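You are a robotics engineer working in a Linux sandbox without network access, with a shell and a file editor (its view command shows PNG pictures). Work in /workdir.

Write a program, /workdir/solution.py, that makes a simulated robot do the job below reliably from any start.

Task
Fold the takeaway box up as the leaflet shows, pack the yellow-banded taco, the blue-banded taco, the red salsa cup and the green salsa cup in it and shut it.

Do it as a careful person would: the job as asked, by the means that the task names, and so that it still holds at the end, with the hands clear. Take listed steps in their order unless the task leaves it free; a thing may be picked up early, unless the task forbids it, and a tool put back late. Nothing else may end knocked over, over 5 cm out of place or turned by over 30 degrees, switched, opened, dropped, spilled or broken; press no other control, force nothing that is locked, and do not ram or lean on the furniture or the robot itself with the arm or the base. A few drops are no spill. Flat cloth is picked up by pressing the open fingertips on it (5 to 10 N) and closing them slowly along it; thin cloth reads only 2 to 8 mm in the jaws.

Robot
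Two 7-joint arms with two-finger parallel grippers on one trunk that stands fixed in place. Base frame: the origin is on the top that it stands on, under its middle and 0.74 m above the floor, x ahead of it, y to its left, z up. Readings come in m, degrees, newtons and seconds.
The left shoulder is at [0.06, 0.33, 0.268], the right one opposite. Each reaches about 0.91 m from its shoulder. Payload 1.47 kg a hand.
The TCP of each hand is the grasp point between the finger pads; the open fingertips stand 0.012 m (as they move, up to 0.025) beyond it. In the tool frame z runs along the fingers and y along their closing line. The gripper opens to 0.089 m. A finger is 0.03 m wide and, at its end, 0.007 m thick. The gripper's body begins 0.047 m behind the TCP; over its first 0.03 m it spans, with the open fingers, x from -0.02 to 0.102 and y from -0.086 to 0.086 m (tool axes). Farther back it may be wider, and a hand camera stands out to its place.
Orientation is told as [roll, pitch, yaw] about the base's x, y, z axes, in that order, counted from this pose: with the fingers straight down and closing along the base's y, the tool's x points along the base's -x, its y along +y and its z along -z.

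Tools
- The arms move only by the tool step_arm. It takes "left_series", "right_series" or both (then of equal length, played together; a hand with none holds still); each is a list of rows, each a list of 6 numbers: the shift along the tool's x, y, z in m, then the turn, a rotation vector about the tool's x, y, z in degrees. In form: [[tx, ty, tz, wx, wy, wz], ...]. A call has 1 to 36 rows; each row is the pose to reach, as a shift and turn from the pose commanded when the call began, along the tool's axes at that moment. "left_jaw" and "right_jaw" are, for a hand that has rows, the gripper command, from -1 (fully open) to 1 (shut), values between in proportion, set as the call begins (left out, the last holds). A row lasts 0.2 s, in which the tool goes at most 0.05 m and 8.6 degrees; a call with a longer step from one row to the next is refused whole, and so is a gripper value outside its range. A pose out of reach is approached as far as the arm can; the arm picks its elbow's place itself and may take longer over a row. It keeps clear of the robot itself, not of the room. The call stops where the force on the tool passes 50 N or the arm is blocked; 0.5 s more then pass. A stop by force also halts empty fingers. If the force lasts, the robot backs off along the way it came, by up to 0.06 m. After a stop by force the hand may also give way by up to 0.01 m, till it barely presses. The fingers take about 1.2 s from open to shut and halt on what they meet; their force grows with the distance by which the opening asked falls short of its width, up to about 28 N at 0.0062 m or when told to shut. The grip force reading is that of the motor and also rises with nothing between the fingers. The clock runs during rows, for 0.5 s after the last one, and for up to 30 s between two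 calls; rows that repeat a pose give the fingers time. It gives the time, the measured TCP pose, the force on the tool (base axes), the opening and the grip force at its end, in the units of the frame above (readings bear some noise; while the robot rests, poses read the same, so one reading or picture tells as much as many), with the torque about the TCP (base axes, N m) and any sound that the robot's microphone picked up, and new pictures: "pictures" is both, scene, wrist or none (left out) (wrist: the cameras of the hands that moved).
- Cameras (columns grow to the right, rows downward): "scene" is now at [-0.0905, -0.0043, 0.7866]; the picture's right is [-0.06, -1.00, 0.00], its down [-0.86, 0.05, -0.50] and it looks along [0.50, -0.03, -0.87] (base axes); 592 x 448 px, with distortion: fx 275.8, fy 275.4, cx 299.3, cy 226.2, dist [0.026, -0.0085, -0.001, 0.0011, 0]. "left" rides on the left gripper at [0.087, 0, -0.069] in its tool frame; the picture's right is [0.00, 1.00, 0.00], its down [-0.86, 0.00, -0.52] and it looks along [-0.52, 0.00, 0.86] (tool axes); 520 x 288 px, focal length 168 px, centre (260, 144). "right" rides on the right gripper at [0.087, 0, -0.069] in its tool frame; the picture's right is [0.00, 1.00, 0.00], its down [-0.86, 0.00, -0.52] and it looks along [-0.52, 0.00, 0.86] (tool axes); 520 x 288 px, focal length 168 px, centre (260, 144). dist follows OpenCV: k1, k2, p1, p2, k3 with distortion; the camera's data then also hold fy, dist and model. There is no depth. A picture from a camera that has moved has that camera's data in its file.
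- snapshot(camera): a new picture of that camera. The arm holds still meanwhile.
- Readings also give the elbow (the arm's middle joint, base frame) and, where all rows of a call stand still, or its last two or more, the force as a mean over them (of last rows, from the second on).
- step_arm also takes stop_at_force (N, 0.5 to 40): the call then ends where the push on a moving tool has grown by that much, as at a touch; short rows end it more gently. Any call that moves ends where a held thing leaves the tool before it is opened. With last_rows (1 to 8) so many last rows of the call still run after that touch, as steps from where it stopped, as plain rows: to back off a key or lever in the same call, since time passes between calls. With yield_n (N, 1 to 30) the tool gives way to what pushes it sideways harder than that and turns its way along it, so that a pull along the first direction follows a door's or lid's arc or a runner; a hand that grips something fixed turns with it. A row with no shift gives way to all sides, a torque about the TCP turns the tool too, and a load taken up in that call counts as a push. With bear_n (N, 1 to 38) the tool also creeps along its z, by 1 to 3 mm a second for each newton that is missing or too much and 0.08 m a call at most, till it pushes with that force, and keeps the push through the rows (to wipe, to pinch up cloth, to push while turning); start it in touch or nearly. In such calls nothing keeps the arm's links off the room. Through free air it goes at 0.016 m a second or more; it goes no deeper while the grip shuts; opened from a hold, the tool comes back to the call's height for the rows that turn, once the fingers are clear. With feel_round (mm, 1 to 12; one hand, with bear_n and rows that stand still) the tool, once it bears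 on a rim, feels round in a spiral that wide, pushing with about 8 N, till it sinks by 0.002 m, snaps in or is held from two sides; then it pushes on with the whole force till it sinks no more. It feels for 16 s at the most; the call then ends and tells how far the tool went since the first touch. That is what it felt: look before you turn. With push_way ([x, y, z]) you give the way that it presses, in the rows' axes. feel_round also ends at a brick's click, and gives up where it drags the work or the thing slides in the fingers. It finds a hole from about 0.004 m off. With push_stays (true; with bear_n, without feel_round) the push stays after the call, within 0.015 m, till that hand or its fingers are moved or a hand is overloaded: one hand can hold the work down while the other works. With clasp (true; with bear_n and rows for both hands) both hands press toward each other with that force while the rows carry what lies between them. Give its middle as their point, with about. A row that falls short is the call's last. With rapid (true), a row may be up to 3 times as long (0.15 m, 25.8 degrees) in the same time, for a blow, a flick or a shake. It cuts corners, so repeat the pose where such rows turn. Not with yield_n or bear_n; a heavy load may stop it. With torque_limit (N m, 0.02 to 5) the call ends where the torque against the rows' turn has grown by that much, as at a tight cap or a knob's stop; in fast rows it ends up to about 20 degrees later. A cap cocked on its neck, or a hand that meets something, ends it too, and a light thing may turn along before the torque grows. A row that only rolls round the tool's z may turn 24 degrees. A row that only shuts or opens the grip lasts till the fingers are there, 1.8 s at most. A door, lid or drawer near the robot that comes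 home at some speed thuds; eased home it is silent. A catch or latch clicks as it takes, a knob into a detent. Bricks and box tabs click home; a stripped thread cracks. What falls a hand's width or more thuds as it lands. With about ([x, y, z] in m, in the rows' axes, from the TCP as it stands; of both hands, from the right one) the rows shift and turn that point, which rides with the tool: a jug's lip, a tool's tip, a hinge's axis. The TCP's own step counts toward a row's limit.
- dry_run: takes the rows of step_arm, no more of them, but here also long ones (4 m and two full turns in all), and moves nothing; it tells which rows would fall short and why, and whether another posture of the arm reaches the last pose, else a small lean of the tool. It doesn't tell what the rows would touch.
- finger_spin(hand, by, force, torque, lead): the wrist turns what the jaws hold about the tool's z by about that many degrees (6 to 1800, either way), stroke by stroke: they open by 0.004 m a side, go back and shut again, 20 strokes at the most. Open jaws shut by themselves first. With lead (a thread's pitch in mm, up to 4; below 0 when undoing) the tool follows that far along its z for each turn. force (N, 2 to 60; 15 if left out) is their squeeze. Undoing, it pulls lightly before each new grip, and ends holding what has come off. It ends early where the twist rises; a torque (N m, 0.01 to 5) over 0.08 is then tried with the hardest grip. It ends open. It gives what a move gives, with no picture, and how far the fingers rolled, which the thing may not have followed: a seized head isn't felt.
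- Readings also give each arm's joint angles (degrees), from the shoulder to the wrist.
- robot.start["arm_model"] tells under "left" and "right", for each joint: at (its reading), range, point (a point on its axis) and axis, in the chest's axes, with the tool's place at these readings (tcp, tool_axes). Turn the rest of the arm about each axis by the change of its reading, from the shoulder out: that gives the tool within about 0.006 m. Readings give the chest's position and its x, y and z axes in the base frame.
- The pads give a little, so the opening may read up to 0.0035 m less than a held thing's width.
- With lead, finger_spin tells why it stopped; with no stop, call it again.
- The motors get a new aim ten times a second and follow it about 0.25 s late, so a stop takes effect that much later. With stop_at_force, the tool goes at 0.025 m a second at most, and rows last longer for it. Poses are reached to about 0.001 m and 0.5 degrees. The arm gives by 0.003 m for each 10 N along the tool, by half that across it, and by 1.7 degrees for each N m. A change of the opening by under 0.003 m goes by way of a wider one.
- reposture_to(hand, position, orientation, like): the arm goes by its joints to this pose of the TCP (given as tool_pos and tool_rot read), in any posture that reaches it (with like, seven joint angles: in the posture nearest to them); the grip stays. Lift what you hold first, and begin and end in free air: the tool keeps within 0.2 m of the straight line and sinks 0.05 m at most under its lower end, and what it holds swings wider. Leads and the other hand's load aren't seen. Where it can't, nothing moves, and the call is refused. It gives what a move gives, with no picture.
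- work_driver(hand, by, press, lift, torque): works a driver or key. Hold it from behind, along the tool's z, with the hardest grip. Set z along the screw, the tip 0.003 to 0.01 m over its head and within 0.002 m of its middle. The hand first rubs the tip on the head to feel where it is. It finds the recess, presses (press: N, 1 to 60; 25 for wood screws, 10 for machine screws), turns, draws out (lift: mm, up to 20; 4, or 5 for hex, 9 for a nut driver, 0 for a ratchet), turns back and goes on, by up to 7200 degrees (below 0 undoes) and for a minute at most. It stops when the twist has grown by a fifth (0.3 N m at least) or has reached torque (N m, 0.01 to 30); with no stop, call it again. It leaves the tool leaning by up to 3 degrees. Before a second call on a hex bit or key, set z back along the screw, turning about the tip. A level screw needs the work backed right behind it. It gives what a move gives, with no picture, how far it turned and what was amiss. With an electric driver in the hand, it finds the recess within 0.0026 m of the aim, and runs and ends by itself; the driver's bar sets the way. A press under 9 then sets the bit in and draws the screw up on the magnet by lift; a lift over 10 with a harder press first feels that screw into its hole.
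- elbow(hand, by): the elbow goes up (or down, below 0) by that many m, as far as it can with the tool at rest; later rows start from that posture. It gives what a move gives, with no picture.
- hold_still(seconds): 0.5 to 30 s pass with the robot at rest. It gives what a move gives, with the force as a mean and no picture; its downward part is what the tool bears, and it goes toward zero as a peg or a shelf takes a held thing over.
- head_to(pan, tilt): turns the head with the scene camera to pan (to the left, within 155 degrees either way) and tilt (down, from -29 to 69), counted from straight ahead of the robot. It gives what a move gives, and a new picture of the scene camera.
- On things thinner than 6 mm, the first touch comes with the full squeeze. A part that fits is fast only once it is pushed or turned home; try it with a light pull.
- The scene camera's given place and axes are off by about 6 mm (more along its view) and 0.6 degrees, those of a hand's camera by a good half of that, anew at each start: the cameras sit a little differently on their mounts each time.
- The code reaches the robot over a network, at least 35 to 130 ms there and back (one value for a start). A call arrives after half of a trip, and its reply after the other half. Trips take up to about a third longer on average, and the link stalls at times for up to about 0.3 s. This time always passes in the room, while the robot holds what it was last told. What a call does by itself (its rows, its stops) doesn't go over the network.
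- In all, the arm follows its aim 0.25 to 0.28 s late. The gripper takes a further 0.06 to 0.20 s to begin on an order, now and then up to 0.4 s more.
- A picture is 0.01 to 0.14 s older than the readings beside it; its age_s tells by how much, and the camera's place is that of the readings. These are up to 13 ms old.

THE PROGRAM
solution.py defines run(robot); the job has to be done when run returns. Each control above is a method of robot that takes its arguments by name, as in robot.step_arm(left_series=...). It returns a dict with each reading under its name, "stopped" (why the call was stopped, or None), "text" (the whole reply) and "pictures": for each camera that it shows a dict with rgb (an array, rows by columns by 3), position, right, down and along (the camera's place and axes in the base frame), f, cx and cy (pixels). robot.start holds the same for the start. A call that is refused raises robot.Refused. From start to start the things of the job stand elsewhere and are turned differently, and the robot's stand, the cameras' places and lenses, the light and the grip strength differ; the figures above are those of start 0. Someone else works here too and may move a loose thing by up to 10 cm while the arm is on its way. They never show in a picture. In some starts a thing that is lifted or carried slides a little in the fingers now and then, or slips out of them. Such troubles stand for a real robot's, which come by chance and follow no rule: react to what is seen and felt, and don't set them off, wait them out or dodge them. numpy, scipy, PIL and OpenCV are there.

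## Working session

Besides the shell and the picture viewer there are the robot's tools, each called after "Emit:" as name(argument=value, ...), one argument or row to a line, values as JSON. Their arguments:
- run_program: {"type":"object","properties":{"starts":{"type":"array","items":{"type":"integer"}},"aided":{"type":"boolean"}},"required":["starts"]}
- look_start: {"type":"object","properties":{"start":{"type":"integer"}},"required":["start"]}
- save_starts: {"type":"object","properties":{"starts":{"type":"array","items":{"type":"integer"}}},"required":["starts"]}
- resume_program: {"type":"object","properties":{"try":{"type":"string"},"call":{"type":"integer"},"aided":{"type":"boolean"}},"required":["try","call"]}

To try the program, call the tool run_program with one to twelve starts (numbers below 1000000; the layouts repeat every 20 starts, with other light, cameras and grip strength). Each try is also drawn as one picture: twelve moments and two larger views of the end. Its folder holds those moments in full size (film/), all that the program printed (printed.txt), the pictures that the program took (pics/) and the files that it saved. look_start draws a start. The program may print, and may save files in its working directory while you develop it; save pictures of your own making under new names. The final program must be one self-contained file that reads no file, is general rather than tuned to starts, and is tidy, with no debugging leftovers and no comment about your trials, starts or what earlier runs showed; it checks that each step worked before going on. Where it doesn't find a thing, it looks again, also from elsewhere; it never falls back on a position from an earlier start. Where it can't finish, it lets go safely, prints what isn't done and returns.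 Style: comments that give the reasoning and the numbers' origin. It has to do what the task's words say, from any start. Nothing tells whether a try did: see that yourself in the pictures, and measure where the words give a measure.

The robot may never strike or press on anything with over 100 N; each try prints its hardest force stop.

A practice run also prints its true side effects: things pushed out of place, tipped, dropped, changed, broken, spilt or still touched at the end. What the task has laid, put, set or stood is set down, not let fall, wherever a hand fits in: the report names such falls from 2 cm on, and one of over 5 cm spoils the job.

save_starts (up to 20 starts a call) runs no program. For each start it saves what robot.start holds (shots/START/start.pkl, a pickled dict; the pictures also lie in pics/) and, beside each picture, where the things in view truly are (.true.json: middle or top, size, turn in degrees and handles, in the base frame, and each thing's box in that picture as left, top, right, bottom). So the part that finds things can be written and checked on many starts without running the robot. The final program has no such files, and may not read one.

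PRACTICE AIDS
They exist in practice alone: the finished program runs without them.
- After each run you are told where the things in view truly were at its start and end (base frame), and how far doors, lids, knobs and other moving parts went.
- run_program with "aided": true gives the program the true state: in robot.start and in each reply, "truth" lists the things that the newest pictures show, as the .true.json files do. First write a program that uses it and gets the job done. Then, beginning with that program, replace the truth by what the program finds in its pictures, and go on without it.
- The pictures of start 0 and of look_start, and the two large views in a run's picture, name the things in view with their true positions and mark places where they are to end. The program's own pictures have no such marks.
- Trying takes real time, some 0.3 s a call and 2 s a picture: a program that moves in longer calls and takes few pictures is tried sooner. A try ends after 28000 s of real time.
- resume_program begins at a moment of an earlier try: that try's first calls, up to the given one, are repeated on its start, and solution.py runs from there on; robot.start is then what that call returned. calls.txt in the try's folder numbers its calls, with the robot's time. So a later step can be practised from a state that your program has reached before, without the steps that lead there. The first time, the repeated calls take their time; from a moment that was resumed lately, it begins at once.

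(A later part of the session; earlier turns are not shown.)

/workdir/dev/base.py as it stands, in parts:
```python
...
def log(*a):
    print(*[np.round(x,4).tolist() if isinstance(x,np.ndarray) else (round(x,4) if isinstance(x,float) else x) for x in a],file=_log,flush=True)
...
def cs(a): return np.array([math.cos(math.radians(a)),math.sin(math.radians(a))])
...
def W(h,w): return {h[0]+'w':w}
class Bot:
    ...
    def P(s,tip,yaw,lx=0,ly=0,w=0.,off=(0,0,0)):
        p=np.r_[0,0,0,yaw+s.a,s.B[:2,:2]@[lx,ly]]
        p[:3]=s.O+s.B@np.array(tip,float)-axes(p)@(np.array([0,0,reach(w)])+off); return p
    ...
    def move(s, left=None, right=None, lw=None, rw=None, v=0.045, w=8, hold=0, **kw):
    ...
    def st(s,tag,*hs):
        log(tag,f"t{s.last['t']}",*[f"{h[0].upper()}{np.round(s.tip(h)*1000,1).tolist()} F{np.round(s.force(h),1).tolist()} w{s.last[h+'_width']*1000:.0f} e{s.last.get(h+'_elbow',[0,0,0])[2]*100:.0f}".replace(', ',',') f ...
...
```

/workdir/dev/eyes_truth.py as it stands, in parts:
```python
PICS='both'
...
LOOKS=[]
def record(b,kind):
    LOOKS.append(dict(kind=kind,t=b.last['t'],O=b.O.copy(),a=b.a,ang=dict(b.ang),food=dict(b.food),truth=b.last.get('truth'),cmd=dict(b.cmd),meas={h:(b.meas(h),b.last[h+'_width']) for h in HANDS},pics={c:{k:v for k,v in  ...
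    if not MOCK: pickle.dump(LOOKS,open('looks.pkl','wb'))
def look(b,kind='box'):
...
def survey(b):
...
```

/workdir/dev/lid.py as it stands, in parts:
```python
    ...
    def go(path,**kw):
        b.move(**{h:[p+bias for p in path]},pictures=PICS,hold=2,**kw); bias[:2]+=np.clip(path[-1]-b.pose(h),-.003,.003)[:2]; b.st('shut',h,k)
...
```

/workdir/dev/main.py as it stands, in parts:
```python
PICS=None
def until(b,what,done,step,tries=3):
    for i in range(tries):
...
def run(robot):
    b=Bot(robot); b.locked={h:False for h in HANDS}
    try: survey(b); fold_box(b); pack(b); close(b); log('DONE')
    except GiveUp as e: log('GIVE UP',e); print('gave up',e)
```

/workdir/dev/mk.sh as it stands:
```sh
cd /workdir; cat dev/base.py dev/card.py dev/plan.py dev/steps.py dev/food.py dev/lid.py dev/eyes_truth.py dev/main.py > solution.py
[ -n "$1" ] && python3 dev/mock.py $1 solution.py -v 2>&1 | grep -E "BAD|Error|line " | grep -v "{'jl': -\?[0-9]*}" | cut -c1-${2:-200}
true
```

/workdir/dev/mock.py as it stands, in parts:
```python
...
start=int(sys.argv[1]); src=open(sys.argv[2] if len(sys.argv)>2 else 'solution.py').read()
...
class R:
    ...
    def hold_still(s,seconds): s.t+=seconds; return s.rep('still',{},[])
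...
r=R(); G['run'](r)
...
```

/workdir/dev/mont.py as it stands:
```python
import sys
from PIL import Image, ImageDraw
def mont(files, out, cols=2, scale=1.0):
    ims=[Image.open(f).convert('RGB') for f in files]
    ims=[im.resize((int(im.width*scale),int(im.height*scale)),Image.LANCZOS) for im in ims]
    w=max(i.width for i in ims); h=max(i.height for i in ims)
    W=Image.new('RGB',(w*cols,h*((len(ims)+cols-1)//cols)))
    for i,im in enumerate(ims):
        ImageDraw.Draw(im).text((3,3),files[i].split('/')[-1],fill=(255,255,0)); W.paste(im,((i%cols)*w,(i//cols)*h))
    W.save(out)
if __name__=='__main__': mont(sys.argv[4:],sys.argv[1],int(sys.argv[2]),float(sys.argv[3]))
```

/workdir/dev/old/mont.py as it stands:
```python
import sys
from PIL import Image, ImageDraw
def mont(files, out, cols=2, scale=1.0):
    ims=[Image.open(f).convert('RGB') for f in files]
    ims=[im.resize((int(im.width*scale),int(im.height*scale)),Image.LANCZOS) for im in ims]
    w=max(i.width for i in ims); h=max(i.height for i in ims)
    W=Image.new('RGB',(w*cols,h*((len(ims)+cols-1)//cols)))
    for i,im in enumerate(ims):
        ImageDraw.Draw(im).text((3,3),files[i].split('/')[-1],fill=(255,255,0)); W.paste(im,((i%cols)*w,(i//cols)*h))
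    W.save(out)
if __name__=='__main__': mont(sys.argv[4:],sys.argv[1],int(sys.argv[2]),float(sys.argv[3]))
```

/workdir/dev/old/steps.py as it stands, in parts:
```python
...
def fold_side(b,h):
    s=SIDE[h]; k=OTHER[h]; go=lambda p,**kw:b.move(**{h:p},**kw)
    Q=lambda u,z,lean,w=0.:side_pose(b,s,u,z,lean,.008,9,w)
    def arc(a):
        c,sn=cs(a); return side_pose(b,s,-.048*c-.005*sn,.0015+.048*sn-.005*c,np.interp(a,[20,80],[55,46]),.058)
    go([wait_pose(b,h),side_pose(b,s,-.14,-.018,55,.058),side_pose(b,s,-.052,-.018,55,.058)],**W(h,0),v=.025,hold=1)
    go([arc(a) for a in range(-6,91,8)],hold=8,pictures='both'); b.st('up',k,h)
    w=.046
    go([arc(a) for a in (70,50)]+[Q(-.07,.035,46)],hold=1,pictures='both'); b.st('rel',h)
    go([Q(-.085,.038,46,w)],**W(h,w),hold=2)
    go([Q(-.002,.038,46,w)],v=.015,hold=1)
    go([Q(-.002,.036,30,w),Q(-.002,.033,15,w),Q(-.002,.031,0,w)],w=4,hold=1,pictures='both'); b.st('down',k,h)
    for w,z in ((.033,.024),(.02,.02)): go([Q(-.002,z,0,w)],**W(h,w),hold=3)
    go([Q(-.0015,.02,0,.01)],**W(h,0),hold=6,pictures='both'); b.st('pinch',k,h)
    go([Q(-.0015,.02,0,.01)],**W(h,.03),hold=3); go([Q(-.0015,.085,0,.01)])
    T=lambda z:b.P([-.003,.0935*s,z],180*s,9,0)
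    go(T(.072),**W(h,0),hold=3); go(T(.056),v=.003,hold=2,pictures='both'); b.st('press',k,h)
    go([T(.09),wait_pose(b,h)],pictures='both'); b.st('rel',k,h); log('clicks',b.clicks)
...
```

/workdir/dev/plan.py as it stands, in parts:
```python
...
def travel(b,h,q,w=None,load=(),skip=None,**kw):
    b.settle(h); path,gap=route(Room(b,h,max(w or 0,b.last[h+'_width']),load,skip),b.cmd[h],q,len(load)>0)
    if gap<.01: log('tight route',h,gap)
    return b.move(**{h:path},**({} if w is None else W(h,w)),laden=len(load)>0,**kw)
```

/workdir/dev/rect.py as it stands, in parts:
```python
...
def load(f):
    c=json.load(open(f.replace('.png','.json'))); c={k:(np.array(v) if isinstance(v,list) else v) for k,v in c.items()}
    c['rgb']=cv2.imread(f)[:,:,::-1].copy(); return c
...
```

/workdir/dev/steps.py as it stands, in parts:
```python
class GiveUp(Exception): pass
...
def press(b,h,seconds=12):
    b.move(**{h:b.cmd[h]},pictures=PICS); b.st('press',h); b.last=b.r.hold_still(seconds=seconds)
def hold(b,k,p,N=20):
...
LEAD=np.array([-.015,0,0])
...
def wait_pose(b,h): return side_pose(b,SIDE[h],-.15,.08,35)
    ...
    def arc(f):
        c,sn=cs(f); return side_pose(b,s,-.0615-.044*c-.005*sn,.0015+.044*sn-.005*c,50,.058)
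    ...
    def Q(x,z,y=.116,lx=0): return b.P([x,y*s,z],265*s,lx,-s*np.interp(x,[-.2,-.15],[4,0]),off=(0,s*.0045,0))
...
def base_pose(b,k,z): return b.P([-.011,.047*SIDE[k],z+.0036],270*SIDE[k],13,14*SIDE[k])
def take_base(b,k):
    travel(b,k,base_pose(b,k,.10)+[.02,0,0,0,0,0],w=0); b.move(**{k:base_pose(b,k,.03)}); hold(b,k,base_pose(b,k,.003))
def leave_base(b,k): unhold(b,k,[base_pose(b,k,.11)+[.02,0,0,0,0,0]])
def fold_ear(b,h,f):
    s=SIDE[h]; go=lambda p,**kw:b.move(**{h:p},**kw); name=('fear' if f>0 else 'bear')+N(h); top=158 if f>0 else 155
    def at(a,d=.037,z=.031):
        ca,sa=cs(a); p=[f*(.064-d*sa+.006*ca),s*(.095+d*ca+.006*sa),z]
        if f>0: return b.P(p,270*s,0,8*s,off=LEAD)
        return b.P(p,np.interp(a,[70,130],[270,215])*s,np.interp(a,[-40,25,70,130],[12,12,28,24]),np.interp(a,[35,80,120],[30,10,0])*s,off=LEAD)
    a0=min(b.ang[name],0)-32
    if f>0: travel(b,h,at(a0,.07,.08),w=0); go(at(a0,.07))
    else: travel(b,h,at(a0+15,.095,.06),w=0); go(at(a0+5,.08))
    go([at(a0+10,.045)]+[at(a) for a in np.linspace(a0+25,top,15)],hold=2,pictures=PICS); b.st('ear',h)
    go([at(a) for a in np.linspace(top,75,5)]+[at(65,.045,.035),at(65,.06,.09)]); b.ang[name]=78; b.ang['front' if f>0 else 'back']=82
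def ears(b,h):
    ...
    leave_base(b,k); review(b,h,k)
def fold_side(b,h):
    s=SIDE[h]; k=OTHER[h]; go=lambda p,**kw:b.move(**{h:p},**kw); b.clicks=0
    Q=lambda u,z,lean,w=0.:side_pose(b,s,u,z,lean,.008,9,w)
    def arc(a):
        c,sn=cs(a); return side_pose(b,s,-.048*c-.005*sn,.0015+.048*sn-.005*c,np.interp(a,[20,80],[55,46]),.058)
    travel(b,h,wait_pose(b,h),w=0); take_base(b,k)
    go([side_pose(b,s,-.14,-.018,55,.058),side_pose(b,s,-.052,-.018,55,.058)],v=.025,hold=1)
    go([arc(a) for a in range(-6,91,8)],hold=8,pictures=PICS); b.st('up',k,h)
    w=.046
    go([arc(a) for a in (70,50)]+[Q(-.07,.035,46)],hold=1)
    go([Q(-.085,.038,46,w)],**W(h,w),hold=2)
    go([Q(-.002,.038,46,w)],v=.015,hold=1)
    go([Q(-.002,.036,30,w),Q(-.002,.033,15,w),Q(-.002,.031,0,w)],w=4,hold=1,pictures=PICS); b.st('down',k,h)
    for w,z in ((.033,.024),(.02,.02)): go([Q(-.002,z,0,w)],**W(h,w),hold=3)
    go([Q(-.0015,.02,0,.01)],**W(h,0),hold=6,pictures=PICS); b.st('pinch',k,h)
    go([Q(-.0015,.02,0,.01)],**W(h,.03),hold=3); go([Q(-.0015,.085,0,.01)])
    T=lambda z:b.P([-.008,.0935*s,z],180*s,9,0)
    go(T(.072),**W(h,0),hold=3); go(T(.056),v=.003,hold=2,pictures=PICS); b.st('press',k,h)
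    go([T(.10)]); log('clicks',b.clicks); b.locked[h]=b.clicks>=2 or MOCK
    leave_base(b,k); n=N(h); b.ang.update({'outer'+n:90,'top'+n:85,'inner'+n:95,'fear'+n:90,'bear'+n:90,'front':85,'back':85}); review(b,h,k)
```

```bash
cd /workdir && python3 - <<'E'
s=open('dev/eyes_truth.py').read()
s=s.replace("LOOKS.append(dict(kind=kind,","LOOKS.append(dict(kind=kind,edge=getattr(b,'edge',.397),locked=dict(b.locked),")
s+='''def restore(b):
    L=pickle.load(open(f'/workdir/runs/{RESUME}/looks.pkl','rb')); l=min(L,key=lambda l:abs(l['t']-b.last['t']))
    LOOKS.extend(k for k in L if k['t']<l['t'])
    b.O,b.a,b.ang,b.food,b.edge=l['O'],l['a'],l['ang'],l['food'],l.get('edge',.397); b.locked.update(l.get('locked',{})); look(b)
'''
open('dev/eyes_truth.py','w').write(s)
s=open('dev/main.py').read()
s=s.replace("try: survey(b);","try: (restore if robot.start['t']>1 else survey)(b);")
s=s.replace("PICS=None\n","PICS=None; RESUME='059_start9'\n")
open('dev/main.py','w').write(s)
s=open('dev/steps.py').read()
old=s[s.index("    go([Q(-.002,.038,46,w)],v=.015,hold=1)"):s.index("    go([Q(-.0015,.02,0,.01)],**W(h,0)")]
s=s.replace(old,'''    go([Q(-.002,.038,46,w)],v=.015,hold=1,pictures='both'); b.st('in',h)
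    for z,l in ((.036,30),(.033,15),(.031,0)): go([Q(-.002,z,l,w)],w=4,hold=1,pictures='both'); b.st('down',h)
    for w,z in ((.033,.024),(.02,.02)): go([Q(-.002,z,0,w)],**W(h,w),hold=3,pictures='both'); b.st('close',h)
''')
open('dev/steps.py','w').write(s)
E
sh dev/mk.sh; grep "^look" runs/059_start9/log.txt | cut -c1-14 | tr '\n' ' '; awk '$2>366 && $2<378' runs/059_start9/calls.txt
```

```text
look t15.9  bo look t19.7  bo look t26.5  bo look t90.2 FW= look t109.5 FW look t145.9 FW look t178.8 FW look t213.1 FW look t265.9 FE look t284.2 BE look t328.0 FE look t371.0 BE look t425.4 BE 161 367.4 s step_arm
162 370.2 s step_arm
163 371.0 s step_arm
164 374.0 s step_arm
165 375.9 s step_arm
166 376.9 s step_arm
167 377.9 s step_arm
```

Emit:
resume_program(
  try="059_start9",
  call=163,
  aided=true,
)

```text
start 9: the program ran to its end; ended at 443 s after 42 calls; force stops 0; side effects: none; picture: runs/060_start9/film.png
truly, at the start (base frame, m): takeaway box middle [0.252, 0.03, 0.002], turned 53.0 degrees; yellow-banded taco middle [0.269, -0.341, 0.014], turned 116.0 degrees; takeaway box inside top [0.248, 0.032, 0.003], turned 53.0 degrees; blue-banded taco middle [0.076, -0.187, 0.014], turned 151.0 degrees; red salsa cup middle [0.239, 0.415, 0.015], turned 137.0 degrees; green salsa cup middle [0.327, 0.348, 0.015], turned 154.0 degrees; takeaway box front wall middle [0.326, -0.026, 0.002], turned to 0.0 degrees (shut 90.0, open 0.0); takeaway box right front ear middle [0.399, 0.074, 0.002], turned to -0.0 degrees (shut 90.0, open 0.0); takeaway box right inner wall middle [0.367, 0.183, 0.002], turned to 0.0 degrees (shut 90.0, open 0.0); takeaway box left front ear middle [0.251, -0.124, 0.002], turned to -0.0 degrees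 (shut 90.0, open 0.0); takeaway box right wall top middle [0.348, 0.158, 0.002], turned to 0.0 degrees (shut 90.0, open 0.0); takeaway box right outer wall middle [0.328, 0.132, 0.002], turned to 0.0 degrees (shut 90.0, open 0.0); takeaway box right back ear middle [0.252, 0.184, 0.002], turned to 0.0 degrees (shut 90.0, open 0.0); takeaway box right lid wing middle [0.168, 0.228, 0.002], turned to 0.0 degrees (shut 90.0, open 0.0); takeaway box left outer wall middle [0.175, -0.072, 0.002], turned to 0.0 degrees (shut 90.0, open 0.0); takeaway box left wall top middle [0.156, -0.098, 0.002], turned to 0.0 degrees (shut 90.0, open 0.0)
truly, at the end (base frame, m): takeaway box middle [0.37, 0.002, 0.002], turned 89.0 degrees; yellow-banded taco middle [0.269, -0.341, 0.014], turned 116.0 degrees; takeaway box inside top [0.366, 0.002, 0.003], turned 89.0 degrees; blue-banded taco middle [0.076, -0.187, 0.014], turned 151.0 degrees; green salsa cup middle [0.327, 0.348, 0.015], turned 154.0 degrees; takeaway box left inner wall middle [0.369, -0.107, 0.069], turned to 42.9 degrees (shut 90.0, open 0.0); takeaway box left wall top middle [0.369, -0.132, 0.05], turned to 52.2 degrees (shut 90.0, open 0.0); takeaway box right lid wing middle [0.296, 0.111, 0.123], turned to 0.1 degrees (shut 90.0, open 0.0); takeaway box left lid wing middle [0.295, -0.106, 0.123], turned to 1.2 degrees (shut 90.0, open 0.0); takeaway box right front ear middle [0.409, 0.102, 0.031], turned to 78.3 degrees (shut 90.0, open 0.0); takeaway box left front ear middle [0.407, -0.097, 0.031], turned to 83.9 degrees (shut 90.0, open 0.0); takeaway box right inner wall middle [0.372, 0.18, 0.029], turned to 1.2 degrees (shut 90.0, open 0.0); takeaway box left outer wall middle [0.369, -0.115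, 0.024], turned to 51.6 degrees (shut 90.0, open 0.0); takeaway box right back ear middle [0.332, 0.105, 0.032], turned to 73.7 degrees (shut 90.0, open 0.0); takeaway box right wall top middle [0.372, 0.16, 0.004], turned to 49.9 degrees (shut 90.0, open 0.0); takeaway box left back ear middle [0.331, -0.096, 0.032], turned to 83.0 degrees (shut 90.0, open 0.0)
truly, parts that move: takeaway box front wall turns from 90 (shut) to 0 (open) degrees: 0 at the start, 0 to 154.5 on the way, 85.9 at the end; takeaway box right front ear turns from 90 (shut) to 0 (open) degrees: -0 at the start, -57.8 to 150.2 on the way, 78.3 at the end; takeaway box right inner wall turns from 90 (shut) to 0 (open) degrees: 0 at the start, 0 to 10.4 on the way, 1.2 at the end; takeaway box left front ear turns from 90 (shut) to 0 (open) degrees: -0 at the start, -57.8 to 152.4 on the way, 83.9 at the end; takeaway box right wall top turns from 90 (shut) to 0 (open) degrees: 0 at the start, 0 to 94.2 on the way, 49.9 at the end; takeaway box right outer wall turns from 90 (shut) to 0 (open) degrees: 0 at the start, -0.1 to 0.4 on the way, 0.1 at the end; takeaway box right back ear turns from 90 (shut) to 0 (open) degrees: 0 at the start, -27.8 to 141.9 on the way, 73.7 at the end; takeaway box right lid wing turns from 90 (shut) to 0 (open) degrees: 0 at the start, 0 to 0.1 on the way, 0.1 at the end
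gave up side
```

```bash
cd /workdir && R=$(ls -d runs/* | tail -1); grep -v "^frame" $R/log.txt | sed -E 's/ (LW|L|TF|IW|WT|OW|BE|FE)\+=-?[0-9]*//g' | cut -c1-200 | head -40; ls $R/pics | grep png | tr '\n' ' '
```

```text
look t368.5 BE-=74 FE-=80 IW-=1 LW-=1 WT-=51 box=[(0.379,0.001,0.002,90.0,0)]
{'front': 82, 'back': 82, 'top+': 50, 'inner+': 1, 'fear+': 78, 'bear+': 74, 'top-': 51, 'inner-': 1, 'fear-': 80, 'bear-': 74, 'wing-': 1}
==== side 0
==== carry 0
pinch t375.1 L[69.0,29.8,31.4] F[-0.2,0.1,0.3] w3 e51 
moved t377.5 L[69.6,30.2,30.9] F[-0.2,0.0,0.9] w3 e52 
look t386.5 BE-=74 FE-=80 IW-=1 LW-=1 WT-=51 box=[(0.372,0.0,0.002,90.0,0)]
{'front': 82, 'back': 80, 'top+': 50, 'inner+': 1, 'fear+': 78, 'bear+': 74, 'top-': 51, 'inner-': 1, 'fear-': 80, 'bear-': 74, 'wing-': 1}
hold t395.4 L[-10.1,47.2,6.5] F[-2.0,0.4,12.1] w0 e53 
bear3 t399.1 L[-10.0,47.2,6.4] F[-0.8,0.2,18.6] w0 e53 
up t406.5 L[-9.9,47.3,6.4] F[-0.8,0.2,18.9] w0 e53 R[58.5,-104.0,49.7] F[0.1,-2.0,-1.2] w0 e52 
in t411.3 R[10.9,-85.3,55.7] F[-0.3,-2.6,1.1] w46 e55 BW=77 FW=83 BE-=102 FE-=92 IW-=6 OW-=91 WT-=66 box=[(0.372,0.0,0.002,90.0,0)]
down t412.9 R[11.6,-79.7,52.2] F[0.8,-0.9,8.5] w47 e56 BW=78 FW=82 BE-=106 FE-=123 IW-=32 OW-=93 WT-=59 box=[(0.372,0.0,0.002,90.0,0)]
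down t415.0 R[11.2,-75.3,48.2] F[-2.5,1.3,16.4] w52 e56 BW=78 FW=83 BE-=102 FE-=117 IW-=58 OW-=93 WT-=47 box=[(0.372,0.0,0.002,90.0,0)]
down t416.6 R[10.9,-74.5,42.4] F[-5.9,-1.6,22.2] w53 e54 BW=78 FW=82 BE-=101 FE-=112 IW-=82 OW-=92 WT-=29 box=[(0.372,0.0,0.002,90.0,0)]
close t418.6 R[11.3,-86.1,29.6] F[-0.6,-4.1,15.1] w40 e55 BW=78 FW=83 BE-=95 FE-=90 IW-=54 OW-=90 WT-=54 box=[(0.372,0.0,0.002,90.0,0)]
close t420.0 R[10.6,-92.6,24.8] F[0.7,-5.7,12.5] w30 e54 BW=79 FW=83 BE-=96 FE-=91 IW-=47 OW-=90 WT-=57 box=[(0.372,0.0,0.002,90.0,0)]
pinch t422.0 L[-9.8,47.4,6.4] F[-0.6,0.3,18.7] w0 e53 R[10.8,-93.6,24.4] F[0.1,-1.8,9.7] w30 e55 
   !! ['stopped in row 2 (right hand): the held thing left the tool; the commanded pose is now the measured one']
press t430.3 L[-9.8,47.4,6.3] F[2.5,-0.2,21.9] w0 e53 R[-5.0,-86.6,61.8] F[-5.6,3.2,42.9] w0 e56 
   !! ['stopped in row 1 (right hand): the held thing left the tool; the commanded pose is now the measured one']
clicks 0
look t443.0 BE-=83 FE-=84 IW-=43 LW-=1 OW-=52 WT-=52 box=[(0.37,0.002,0.002,89.0,0)]
{'front': 85, 'back': 85, 'top+': 50, 'inner+': 1, 'fear+': 78, 'bear+': 74, 'outer-': 52, 'top-': 52, 'inner-': 43, 'fear-': 84, 'bear-': 83, 'wing-': 1}
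GIVE UP side
200_left.png 200_right.png 200_scene.png 201_left.png 201_right.png 201_scene.png 210_left.png 210_right.png 210_scene.png 224_right.png 224_scene.png 225_right.png 225_scene.png 226_right.png 226_scene.png 227_right.png 227_scene.png 228_right.png 228_scene.png 229_right.png 229_scene.png 244_left.png 244_right.png 244_scene.png 
```

```bash
cd /workdir && P=runs/060_start9/pics; python3 dev/mont.py /tmp/m.png 2 1.2 $P/224_right.png $P/225_right.png $P/227_right.png $P/229_right.png
```

```text
(no output)
```

View /tmp/m.png

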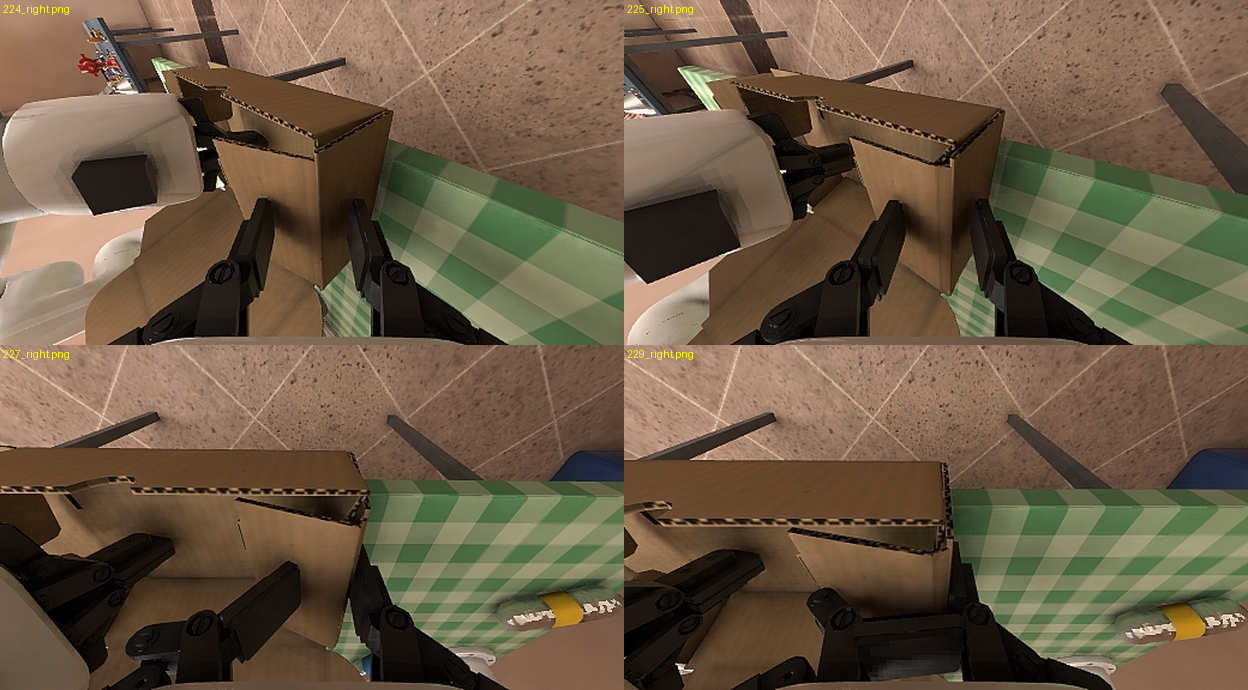

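```bash
cd /workdir && python3 - <<'E'
s=open('dev/steps.py').read()
old=s[s.index("    w=.046\n    go([arc(a) for a in (70,50)]"):s.index("    go([Q(-.0015,.02,0,.01)],**W(h,0)")]
s=s.replace(old,'''    def span(slope,r,z,back=0):
        d=np.array([.007,.062-z])+r*cs(slope); w=np.hypot(*d); return Q(-.002-back,z,math.degrees(math.atan2(d[1],d[0])),w),w
    go([arc(a) for a in (70,50)]+[Q(-.075,.04,46)],hold=1)
    p,w=span(24,.045,.042,.1); go(p,**W(h,w),hold=2)
    go(span(24,.045,.042)[0],v=.015,hold=1,pictures='both'); b.st('in',h)
    for at in ((0,.045,.029),(-20,.044,.025),(-38,.043,.023),(-55,.042,.0215),(-72,.042,.02)):
        p,w=span(*at); go(p,**W(h,w),v=.006,hold=2,pictures='both'); b.st('down',h)
''')
open('dev/steps.py','w').write(s)
s=open('dev/eyes_truth.py').read()
s=s.replace("l.get('edge',.397)","l.get('edge',.406)")
open('dev/eyes_truth.py','w').write(s)
E
sh dev/mk.sh
```

```text
(no output)
```

Emit:
resume_program(
  try="059_start9",
  call=163,
  aided=true,
)

```text
start 9: the program ran to its end; ended at 424 s after 33 calls; force stops 0; side effects: none; picture: runs/061_start9/film.png
truly, at the start (base frame, m): takeaway box middle [0.252, 0.03, 0.002], turned 53.0 degrees; yellow-banded taco middle [0.269, -0.341, 0.014], turned 116.0 degrees; takeaway box inside top [0.248, 0.032, 0.003], turned 53.0 degrees; blue-banded taco middle [0.076, -0.187, 0.014], turned 151.0 degrees; red salsa cup middle [0.239, 0.415, 0.015], turned 137.0 degrees; green salsa cup middle [0.327, 0.348, 0.015], turned 154.0 degrees; takeaway box front wall middle [0.326, -0.026, 0.002], turned to 0.0 degrees (shut 90.0, open 0.0); takeaway box right front ear middle [0.399, 0.074, 0.002], turned to -0.0 degrees (shut 90.0, open 0.0);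 takeaway box right inner wall middle [0.367, 0.183, 0.002], turned to 0.0 degrees (shut 90.0, open 0.0); takeaway box left front ear middle [0.251, -0.124, 0.002], turned to -0.0 degrees (shut 90.0, open 0.0); takeaway box right wall top middle [0.348, 0.158, 0.002], turned to 0.0 degrees (shut 90.0, open 0.0); takeaway box right outer wall middle [0.328, 0.132, 0.002], turned to 0.0 degrees (shut 90.0, open 0.0); takeaway box right back ear middle [0.252, 0.184, 0.002], turned to 0.0 degrees (shut 90.0, open 0.0); takeaway box right lid wing middle [0.168, 0.228, 0.002], turned to 0.0 degrees (shut 90.0, open 0.0); takeaway box left outer wall middle [0.175, -0.072, 0.002], turned to 0.0 degrees (shut 90.0, open 0.0); takeaway box left wall top middle [0.156, -0.098, 0.002], turned to 0.0 degrees (shut 90.0, open 0.0)
truly, at the end (base frame, m): takeaway box middle [0.379, 0.001, 0.002], turned 90.0 degrees; yellow-banded taco middle [0.269, -0.341, 0.014], turned 116.0 degrees; takeaway box inside top [0.375, 0.001, 0.003], turned 90.0 degrees; blue-banded taco middle [0.076, -0.187, 0.014], turned 151.0 degrees; green salsa cup middle [0.327, 0.348, 0.015], turned 154.0 degrees; takeaway box left inner wall middle [0.379, -0.118, 0.06], turned to 63.6 degrees (shut 90.0, open 0.0); takeaway box left wall top middle [0.379, -0.142, 0.043], turned to 46.1 degrees (shut 90.0, open 0.0); takeaway box left lid wing middle [0.301, -0.108, 0.123], turned to 1.2 degrees (shut 90.0, open 0.0); takeaway box right lid wing middle [0.301, 0.109, 0.123], turned to 0.1 degrees (shut 90.0, open 0.0); takeaway box right front ear middle [0.419, 0.101, 0.033], turned to 78.4 degrees (shut 90.0, open 0.0); takeaway box left front ear middle [0.419, -0.099, 0.033], turned to 79.8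 degrees (shut 90.0, open 0.0); takeaway box right inner wall middle [0.379, 0.179, 0.029], turned to 1.2 degrees (shut 90.0, open 0.0); takeaway box left outer wall middle [0.379, -0.12, 0.02], turned to 40.2 degrees (shut 90.0, open 0.0); takeaway box left back ear middle [0.339, -0.1, 0.033], turned to 77.9 degrees (shut 90.0, open 0.0); takeaway box right back ear middle [0.339, 0.103, 0.032], turned to 73.8 degrees (shut 90.0, open 0.0); takeaway box right wall top middle [0.379, 0.159, 0.004], turned to 50.0 degrees (shut 90.0, open 0.0)
truly, parts that move: takeaway box front wall turns from 90 (shut) to 0 (open) degrees: 0 at the start, 0 to 82.5 on the way, 82.5 at the end; takeaway box right front ear turns from 90 (shut) to 0 (open) degrees: -0 at the start, -0 to 78.4 on the way, 78.4 at the end; takeaway box right inner wall turns from 90 (shut) to 0 (open) degrees: 0 at the start, 0 to 1.3 on the way, 1.2 at the end; takeaway box left front ear turns from 90 (shut) to 0 (open) degrees: -0 at the start, -0 to 97.1 on the way, 79.8 at the end; takeaway box right wall top turns from 90 (shut) to 0 (open) degrees: 0 at the start, 0 to 50 on the way, 50 at the end; takeaway box right outer wall turns from 90 (shut) to 0 (open) degrees: 0 at the start, 0 to 0.1 on the way, 0 at the end; takeaway box right back ear turns from 90 (shut) to 0 (open) degrees: 0 at the start, 0 to 73.8 on the way, 73.8 at the end; takeaway box right lid wing turns from 90 (shut) to 0 (open) degrees: 0 at the start, 0 to 0.1 on the way, 0.1 at the end
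gave up side
```

```bash
cd /workdir && R=$(ls -d runs/* | tail -1); grep -v "^frame\|^look\|^hold" $R/log.txt | sed -E "s/ (LW|L|TF)[+-]?=-?[0-9]*//g; s/ box=.*//; s/'//g; s/: /:/g" | cut -c1-170 | head -120
```

```text
{front:82, back:82, top+:50, inner+:1, fear+:78, bear+:74, top-:51, inner-:1, fear-:80, bear-:74, wing-:1}
==== side 0
bear4 t382.0 L[-11.4,47.5,6.3] F[0.8,1.0,18.6] w0 e53 
up t389.4 L[-11.5,47.6,6.3] F[0.8,1.2,18.5] w0 e53 R[58.7,-103.6,49.1] F[-0.2,-2.4,-1.2] w0 e53 
in t394.4 R[9.8,-77.2,61.2] F[-0.3,-0.7,0.7] w62 e55 BW=77 FW=78 BE-=96 FE-=95 IW-=6 OW-=88 WT-=66 BE+=74 FE+=78 WT+=50
down t396.0 R[10.3,-74.2,46.4] F[-0.2,-0.1,3.2] w62 e55 BW=77 FW=78 BE-=98 FE-=97 IW-=33 OW-=90 WT-=60 BE+=74 FE+=78 WT+=50
   !! [stopped in row 4 (right hand):the held thing left the tool; the commanded pose is now the measured one]
down t398.1 R[10.3,-76.7,36.7] F[1.3,-0.2,3.0] w54 e55 BW=78 FW=78 BE-=97 FE-=96 IW-=62 OW-=91 WT-=52 BE+=74 FE+=78 WT+=50
down t399.3 R[10.6,-79.5,31.3] F[-0.0,0.4,7.1] w43 e55 BW=78 FW=78 BE-=95 FE-=95 IW-=83 OW-=91 WT-=46 BE+=74 FE+=78 WT+=50
down t400.5 R[10.7,-83.3,28.7] F[0.3,3.1,7.9] w35 e55 BW=79 FW=79 BE-=89 FE-=89 IW-=97 OW-=88 WT-=45 BE+=74 FE+=78 WT+=50
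down t402.4 R[11.0,-86.9,26.9] F[-0.3,4.2,12.1] w28 e55 BW=80 FW=80 BE-=89 FE-=89 IW-=109 OW-=89 WT-=43 BE+=74 FE+=78 WT+=50
pinch t404.9 L[-11.7,47.9,6.3] F[0.9,0.1,22.6] w0 e53 R[11.0,-91.4,23.5] F[0.7,5.4,10.0] w18 e55 
press t411.6 L[-11.7,47.9,6.3] F[1.0,-0.3,22.8] w0 e53 R[-7.2,-88.7,67.4] F[-8.5,2.3,24.2] w0 e55 
clicks 0
{front:85, back:83, top+:50, inner+:1, fear+:78, bear+:74, outer-:40, top-:46, inner-:64, fear-:80, bear-:78, wing-:1}
GIVE UP side
```

```bash
cd /workdir && P=runs/061_start9/pics; python3 - <<'E'
from PIL import Image
import glob
f=sorted(glob.glob('/workdir/runs/061_start9/pics/*_right.png'))[1:7]
W=Image.new('RGB',(3*480,2*440))
for i,n in enumerate(f): W.paste(Image.open(n).crop((150,50,390,270)).resize((480,440),Image.LANCZOS),(i%3*480,i//3*440))
W.save('/tmp/m.png')
E
```

```text
(no output)
```

View /tmp/m.png

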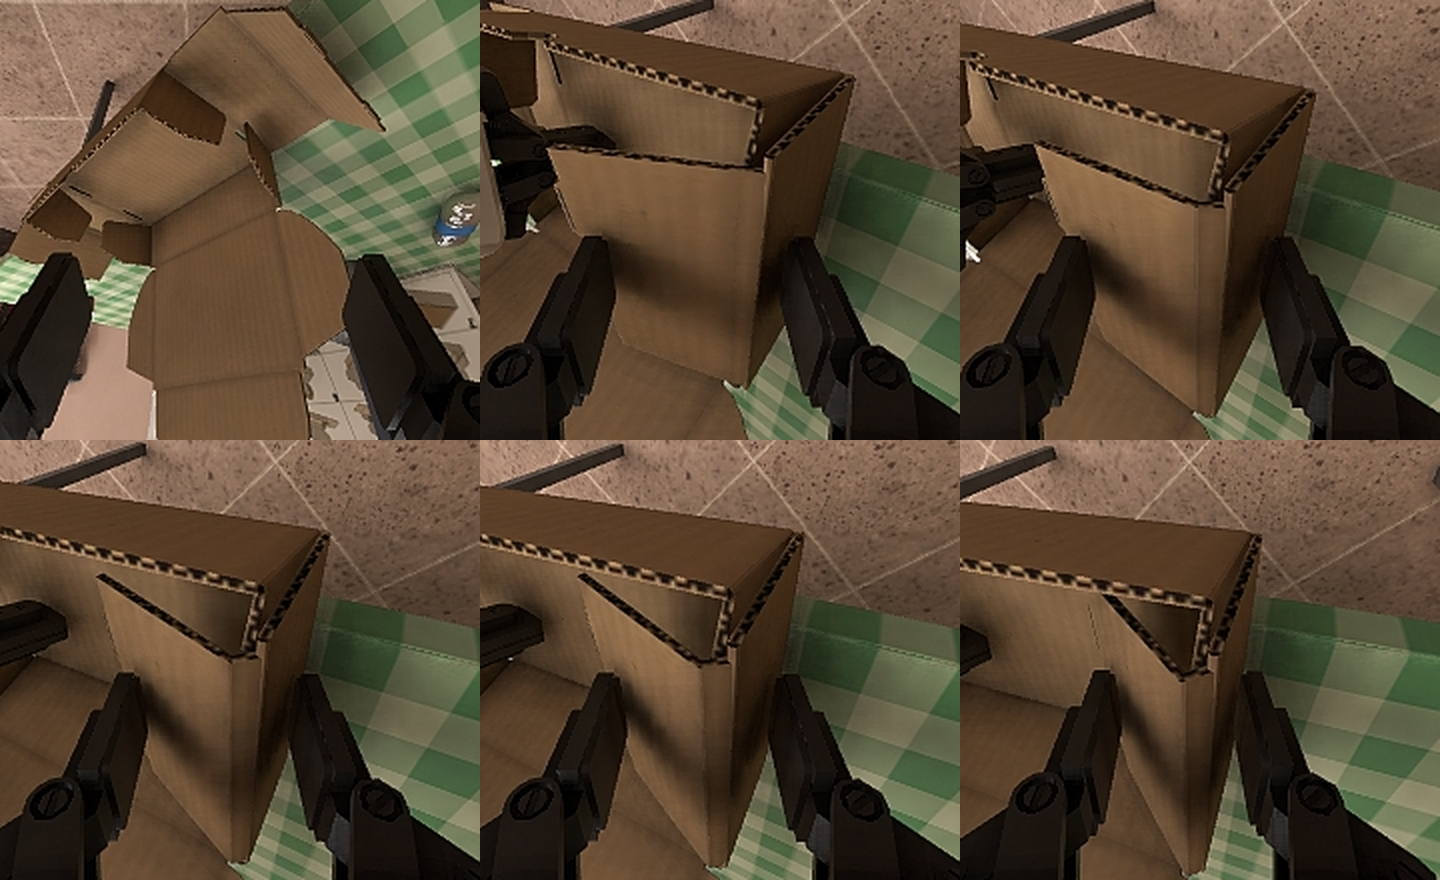

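```bash
cd /workdir && python3 - <<'E'
s=open('dev/steps.py').read()
s=s.replace("""    b.move(**{h:b.cmd[h]},pictures=PICS); b.st('press',h); b.last=b.r.hold_still(seconds=seconds)""","""    b.st('press',h); b.last=b.r.hold_still(seconds=seconds)""")
s=s.replace("hold=2,pictures=PICS); b.st('ear',h)","hold=2); press(b,h,5)")
s=s.replace("b.ang[name]=78;","b.ang[name]=86;")
s=s.replace("def fold_side(b,h):",'''def square_walls(b,h):
    s=SIDE[h]; go=lambda p,**kw:b.move(**{h:p},**kw)
    def back(a): c,sn=cs(a); return b.P([-.064-.135*c-.0015*sn,.116*s,.0015+.135*sn],265*s,-4,20*s,off=(0,s*.0045,0))
    travel(b,h,back(b.ang['back']-14),w=0); go(back(98),v=.015,hold=3,pictures='both'); b.st('square',h); go(back(76),v=.02); b.ang['back']=87
    front=lambda x,z=.04:b.P([x,.06*s,z],180*s,5,0,off=LEAD)
    travel(b,h,front(.10,.06)); go(front(.08)); go(front(.061),v=.006,hold=3,pictures='both'); b.st('square',h); go(front(.10,.06),v=.02,pictures='both'); b.st('after',h); b.ang['front']=89
def fold_side(b,h):''')
s=s.replace("    travel(b,h,wait_pose(b,h),w=0); take_base(b,k)\n","    take_base(b,k)\n    if not b.locked[k]: square_walls(b,h)\n    travel(b,h,wait_pose(b,h),w=0)\n")
s=s.replace("for a in range(-6,91,8)],hold=8,pictures=PICS)","for a in range(-6,91,8)],hold=8,pictures='both')")
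open('dev/steps.py','w').write(s)
E
sh dev/mk.sh;  awk '$2>283 && $2<286' runs/059_start9/calls.txt
cat > dev/lg.sh <<'E'
R=${1:-$(ls -d /workdir/runs/* | tail -1)}; grep -v "^frame\|^look\|^hold" $R/log.txt | sed -E "s/ box=.*//; s/'//g; s/: /:/g; s/ e[0-9]+//g" | cut -c1-190
E
```

```text
121 283.5 s step_arm
122 284.2 s step_arm
```

Emit:
resume_program(
  try="059_start9",
  call=122,
  aided=true,
)

```text
start 9: the program ran to its end; ended at 464 s after 84 calls; force stops 4, the hardest at 60 N; side effects: none; picture: runs/062_start9/film.png
truly, at the start (base frame, m): takeaway box middle [0.252, 0.03, 0.002], turned 53.0 degrees; yellow-banded taco middle [0.269, -0.341, 0.014], turned 116.0 degrees; takeaway box inside top [0.248, 0.032, 0.003], turned 53.0 degrees; blue-banded taco middle [0.076, -0.187, 0.014], turned 151.0 degrees; red salsa cup middle [0.239, 0.415, 0.015], turned 137.0 degrees; green salsa cup middle [0.327, 0.348, 0.015], turned 154.0 degrees; takeaway box front wall middle [0.326, -0.026, 0.002], turned to 0.0 degrees (shut 90.0, open 0.0); takeaway box right front ear middle [0.399, 0.074, 0.002], turned to -0.0 degrees (shut 90.0, open 0.0); takeaway box right inner wall middle [0.367, 0.183, 0.002], turned to 0.0 degrees (shut 90.0, open 0.0); takeaway box left front ear middle [0.251, -0.124, 0.002], turned to -0.0 degrees (shut 90.0, open 0.0); takeaway box right wall top middle [0.348, 0.158, 0.002], turned to 0.0 degrees (shut 90.0, open 0.0); takeaway box right outer wall middle [0.328, 0.132, 0.002], turned to 0.0 degrees (shut 90.0, open 0.0); takeaway box right back ear middle [0.252, 0.184, 0.002], turned to 0.0 degrees (shut 90.0, open 0.0); takeaway box right lid wing middle [0.168, 0.228, 0.002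], turned to 0.0 degrees (shut 90.0, open 0.0); takeaway box left outer wall middle [0.175, -0.072, 0.002], turned to 0.0 degrees (shut 90.0, open 0.0); takeaway box left wall top middle [0.156, -0.098, 0.002], turned to 0.0 degrees (shut 90.0, open 0.0)
truly, at the end (base frame, m): takeaway box middle [0.376, 0.012, 0.002], turned 88.0 degrees; yellow-banded taco middle [0.269, -0.341, 0.014], turned 116.0 degrees; takeaway box inside top [0.372, 0.012, 0.003], turned 88.0 degrees; blue-banded taco middle [0.076, -0.187, 0.014], turned 151.0 degrees; green salsa cup middle [0.327, 0.348, 0.015], turned 154.0 degrees; takeaway box left inner wall middle [0.371, -0.104, 0.072], turned to 49.2 degrees (shut 90.0, open 0.0); takeaway box left wall top middle [0.37, -0.124, 0.049], turned to 37.7 degrees (shut 90.0, open 0.0); takeaway box right front ear middle [0.418, 0.105, 0.032], turned to 90.3 degrees (shut 90.0, open 0.0); takeaway box right lid wing middle [0.284, 0.124, 0.119], turned to 0.1 degrees (shut 90.0, open 0.0); takeaway box right inner wall middle [0.383, 0.19, 0.029], turned to 1.1 degrees (shut 90.0, open 0.0); takeaway box left front ear middle [0.41, -0.082, 0.032], turned to 95.9 degrees (shut 90.0, open 0.0); takeaway box left outer wall middle [0.371, -0.105, 0.024], turned to 49.6 degrees (shut 90.0, open 0.0); takeaway box left lid wing middle [0.275, -0.093, 0.119], turned to -0.7 degrees (shut 90.0, open 0.0); takeaway box right back ear middle [0.336, 0.111, 0.036], turned to 85.3 degrees (shut 90.0, open 0.0); takeaway box right wall top middle [0.382, 0.17, 0.004], turned to 49.4 degrees (shut 90.0, open 0.0); takeaway box right outer wall middle [0.381, 0.139, 0.002], turned to 0.2 degrees (shut 90.0, open 0.0)
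truly, parts that move: takeaway box front wall turns from 90 (shut) to 0 (open) degrees: 0 at the start, 0 to 154.5 on the way, 84.6 at the end; takeaway box right front ear turns from 90 (shut) to 0 (open) degrees: -0 at the start, -57.8 to 154 on the way, 90.3 at the end; takeaway box right inner wall turns from 90 (shut) to 0 (open) degrees: 0 at the start, 0 to 10.4 on the way, 1.1 at the end; takeaway box left front ear turns from 90 (shut) to 0 (open) degrees: -0 at the start, -57.8 to 166.6 on the way, 95.9 at the end; takeaway box right wall top turns from 90 (shut) to 0 (open) degrees: 0 at the start, 0 to 94.2 on the way, 49.4 at the end; takeaway box right outer wall turns from 90 (shut) to 0 (open) degrees: 0 at the start, -0.1 to 0.4 on the way, 0.2 at the end; takeaway box right back ear turns from 90 (shut) to 0 (open) degrees: 0 at the start, -27.8 to 146.4 on the way, 85.3 at the end; takeaway box right lid wing turns from 90 (shut) to 0 (open) degrees: 0 at the start, 0 to 0.1 on the way, 0.1 at the end
gave up side
```

```bash
cd /workdir && sh dev/lg.sh | sed -E "s/ (LW|L|TF)[+-]?=-?[0-9]*//g" | head -130
```

```text
{front:90, back:88, top+:50, inner+:1, fear+:-31, bear+:-14, top-:51, inner-:1, fear-:-31, bear-:-14, wing-:1}
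==== ears 0
tight route right 0.0098
bear2 t295.1 R[-11.6,-47.9,6.3] F[-1.7,-0.9,18.8] w0 
tight route left 0.0012
press t306.0 L[-32.9,71.1,26.6] F[0.4,0.3,0.5] w0 
press t323.2 L[44.4,76.3,30.0] F[-0.7,0.8,-0.0] w0 
{front:82, back:82, top+:50, inner+:1, fear+:91, bear+:86, top-:51, inner-:1, fear-:-31, bear-:-14, wing-:1}
==== ears 0
bear1 t348.2 L[-11.6,46.0,6.3] F[-2.4,2.4,22.5] w0 
tight route right 0.0015
press t358.8 R[-32.1,-72.2,26.7] F[0.3,-0.3,0.4] w0 
press t374.6 R[45.7,-77.1,29.3] F[-0.7,-0.5,0.3] w0 
{front:82, back:83, top+:50, inner+:1, fear+:91, bear+:86, top-:51, inner-:1, fear-:89, bear-:84, wing-:1}
==== side 0
bear3 t401.8 L[-13.5,46.7,6.1] F[-1.1,-1.3,20.3] w0 
tight route right -0.0053
square t408.4 R[-51.4,-116.4,133.9] F[0.0,0.0,0.2] w0 BW=67 FW=78 BE-=84 IW-=1 BE+=86 FE+=91 IW+=1 WT+=50
square t418.9 R[75.6,-60.0,39.3] F[0.4,0.0,0.0] w0 BW=67 FW=86 BE-=84 FE-=89 BE+=86 FE+=90 IW+=1 WT+=50
after t420.1 R[114.0,-59.2,58.3] F[0.1,-0.2,0.3] w0 BW=67 FW=86 FE-=89 BE+=86 FE+=90 IW+=1 WT+=50
up t429.5 L[-13.8,49.0,6.2] F[-1.5,3.4,21.8] w0 R[57.6,-104.0,49.2] F[0.9,-2.4,-1.4] w0 BW=67 FW=86 FE-=90 IW-=1 OW-=90 WT-=47 BE+=86 FE+=90 IW+=1 WT+=50
in t434.5 R[9.8,-75.9,61.3] F[2.2,-2.5,1.6] w62 BW=70 FW=86 BE-=108 FE-=96 IW-=8 OW-=91 WT-=62 BE+=86 FE+=90 WT+=50
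down t437.3 R[10.3,-73.5,49.2] F[-1.4,-2.5,8.9] w63 BW=71 FW=85 BE-=109 FE-=131 IW-=52 OW-=92 WT-=38 BE+=86 FE+=90 WT+=50
   !! [stopped in row 2 (right hand):the held thing left the tool; the commanded pose is now the measured one]
   !! [stopped in row 4 (right hand):the held thing left the tool; the commanded pose is now the measured one]
down t440.4 R[12.3,-75.3,47.2] F[-7.4,-2.0,31.1] w57 BW=72 FW=86 BE-=110 FE-=165 IW-=72 OW-=94 WT-=24 BE+=85 FE+=90 IW+=1 WT+=50
   !! [stopped in row 3 (right hand):the force on the tool passed its limit at 53 N (the readings are from after the stop); the commanded pose is now the measured one]
down t441.5 R[13.7,-72.3,52.5] F[-12.5,-0.4,47.8] w46 BW=73 FW=86 BE-=107 FE-=140 IW-=72 OW-=93 WT-=25 BE+=85 FE+=90 IW+=1 WT+=50
down t443.5 R[17.3,-72.4,51.9] F[-5.0,10.5,45.6] w42 BW=73 FW=86 BE-=105 FE-=167 IW-=94 OW-=94 WT-=7 BE+=85 FE+=90 WT+=50
   !! [stopped in row 2 (right hand):the force on the tool passed its limit at 55 N (the readings are from after the stop); the commanded pose is now the measured one]
down t444.5 R[18.1,-72.1,54.6] F[-1.9,-3.1,6.4] w37 BW=74 FW=86 BE-=104 FE-=164 IW-=90 OW-=93 WT-=13 BE+=85 FE+=90 WT+=50
   !! [stopped in row 3 (right hand):the force on the tool passed its limit at 60 N (the readings are from after the stop); the commanded pose is now the measured one]
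pinch t445.7 L[-12.5,49.2,9.5] F[-0.9,-0.6,0.4] w0 R[22.5,-69.9,57.8] F[0.3,0.6,5.4] w32 
   !! [stopped in row 3 (right hand):the force on the tool passed its limit at 60 N (the readings are from after the stop); the commanded pose is now the measured one]
   !! [stopped in row 1 (right hand):the held thing left the tool; the commanded pose is now the measured one]
press t452.1 L[-12.5,48.9,9.6] F[0.3,-0.0,0.0] w0 R[-5.2,-91.2,66.3] F[-6.3,-2.1,23.3] w0 
clicks 0
{front:85, back:75, top+:49, inner+:1, fear+:90, bear+:85, outer-:50, top-:38, inner-:49, fear-:96, bear-:90, wing-:-1}
GIVE UP side
```

```bash
cd /workdir && python3 - <<'E'
from PIL import Image
import glob
f=sorted(glob.glob('/workdir/runs/062_start9/pics/*_right.png')); print([x[-13:-10] for x in f])
W=Image.new('RGB',(3*500,2*460))
for i,n in enumerate(f[3:9]): W.paste(Image.open(n).crop((150,20,400,250) if i>3 else (100,0,413,288)).resize((500,460),Image.LANCZOS),(i%3*500,i//3*460))
W.save('/tmp/m.png')
E
```

```text
['154', '155', '180', '203', '212', '216', '217', '220', '223', '224', '225', '226', '227', '228', '229', '230', '243']
```

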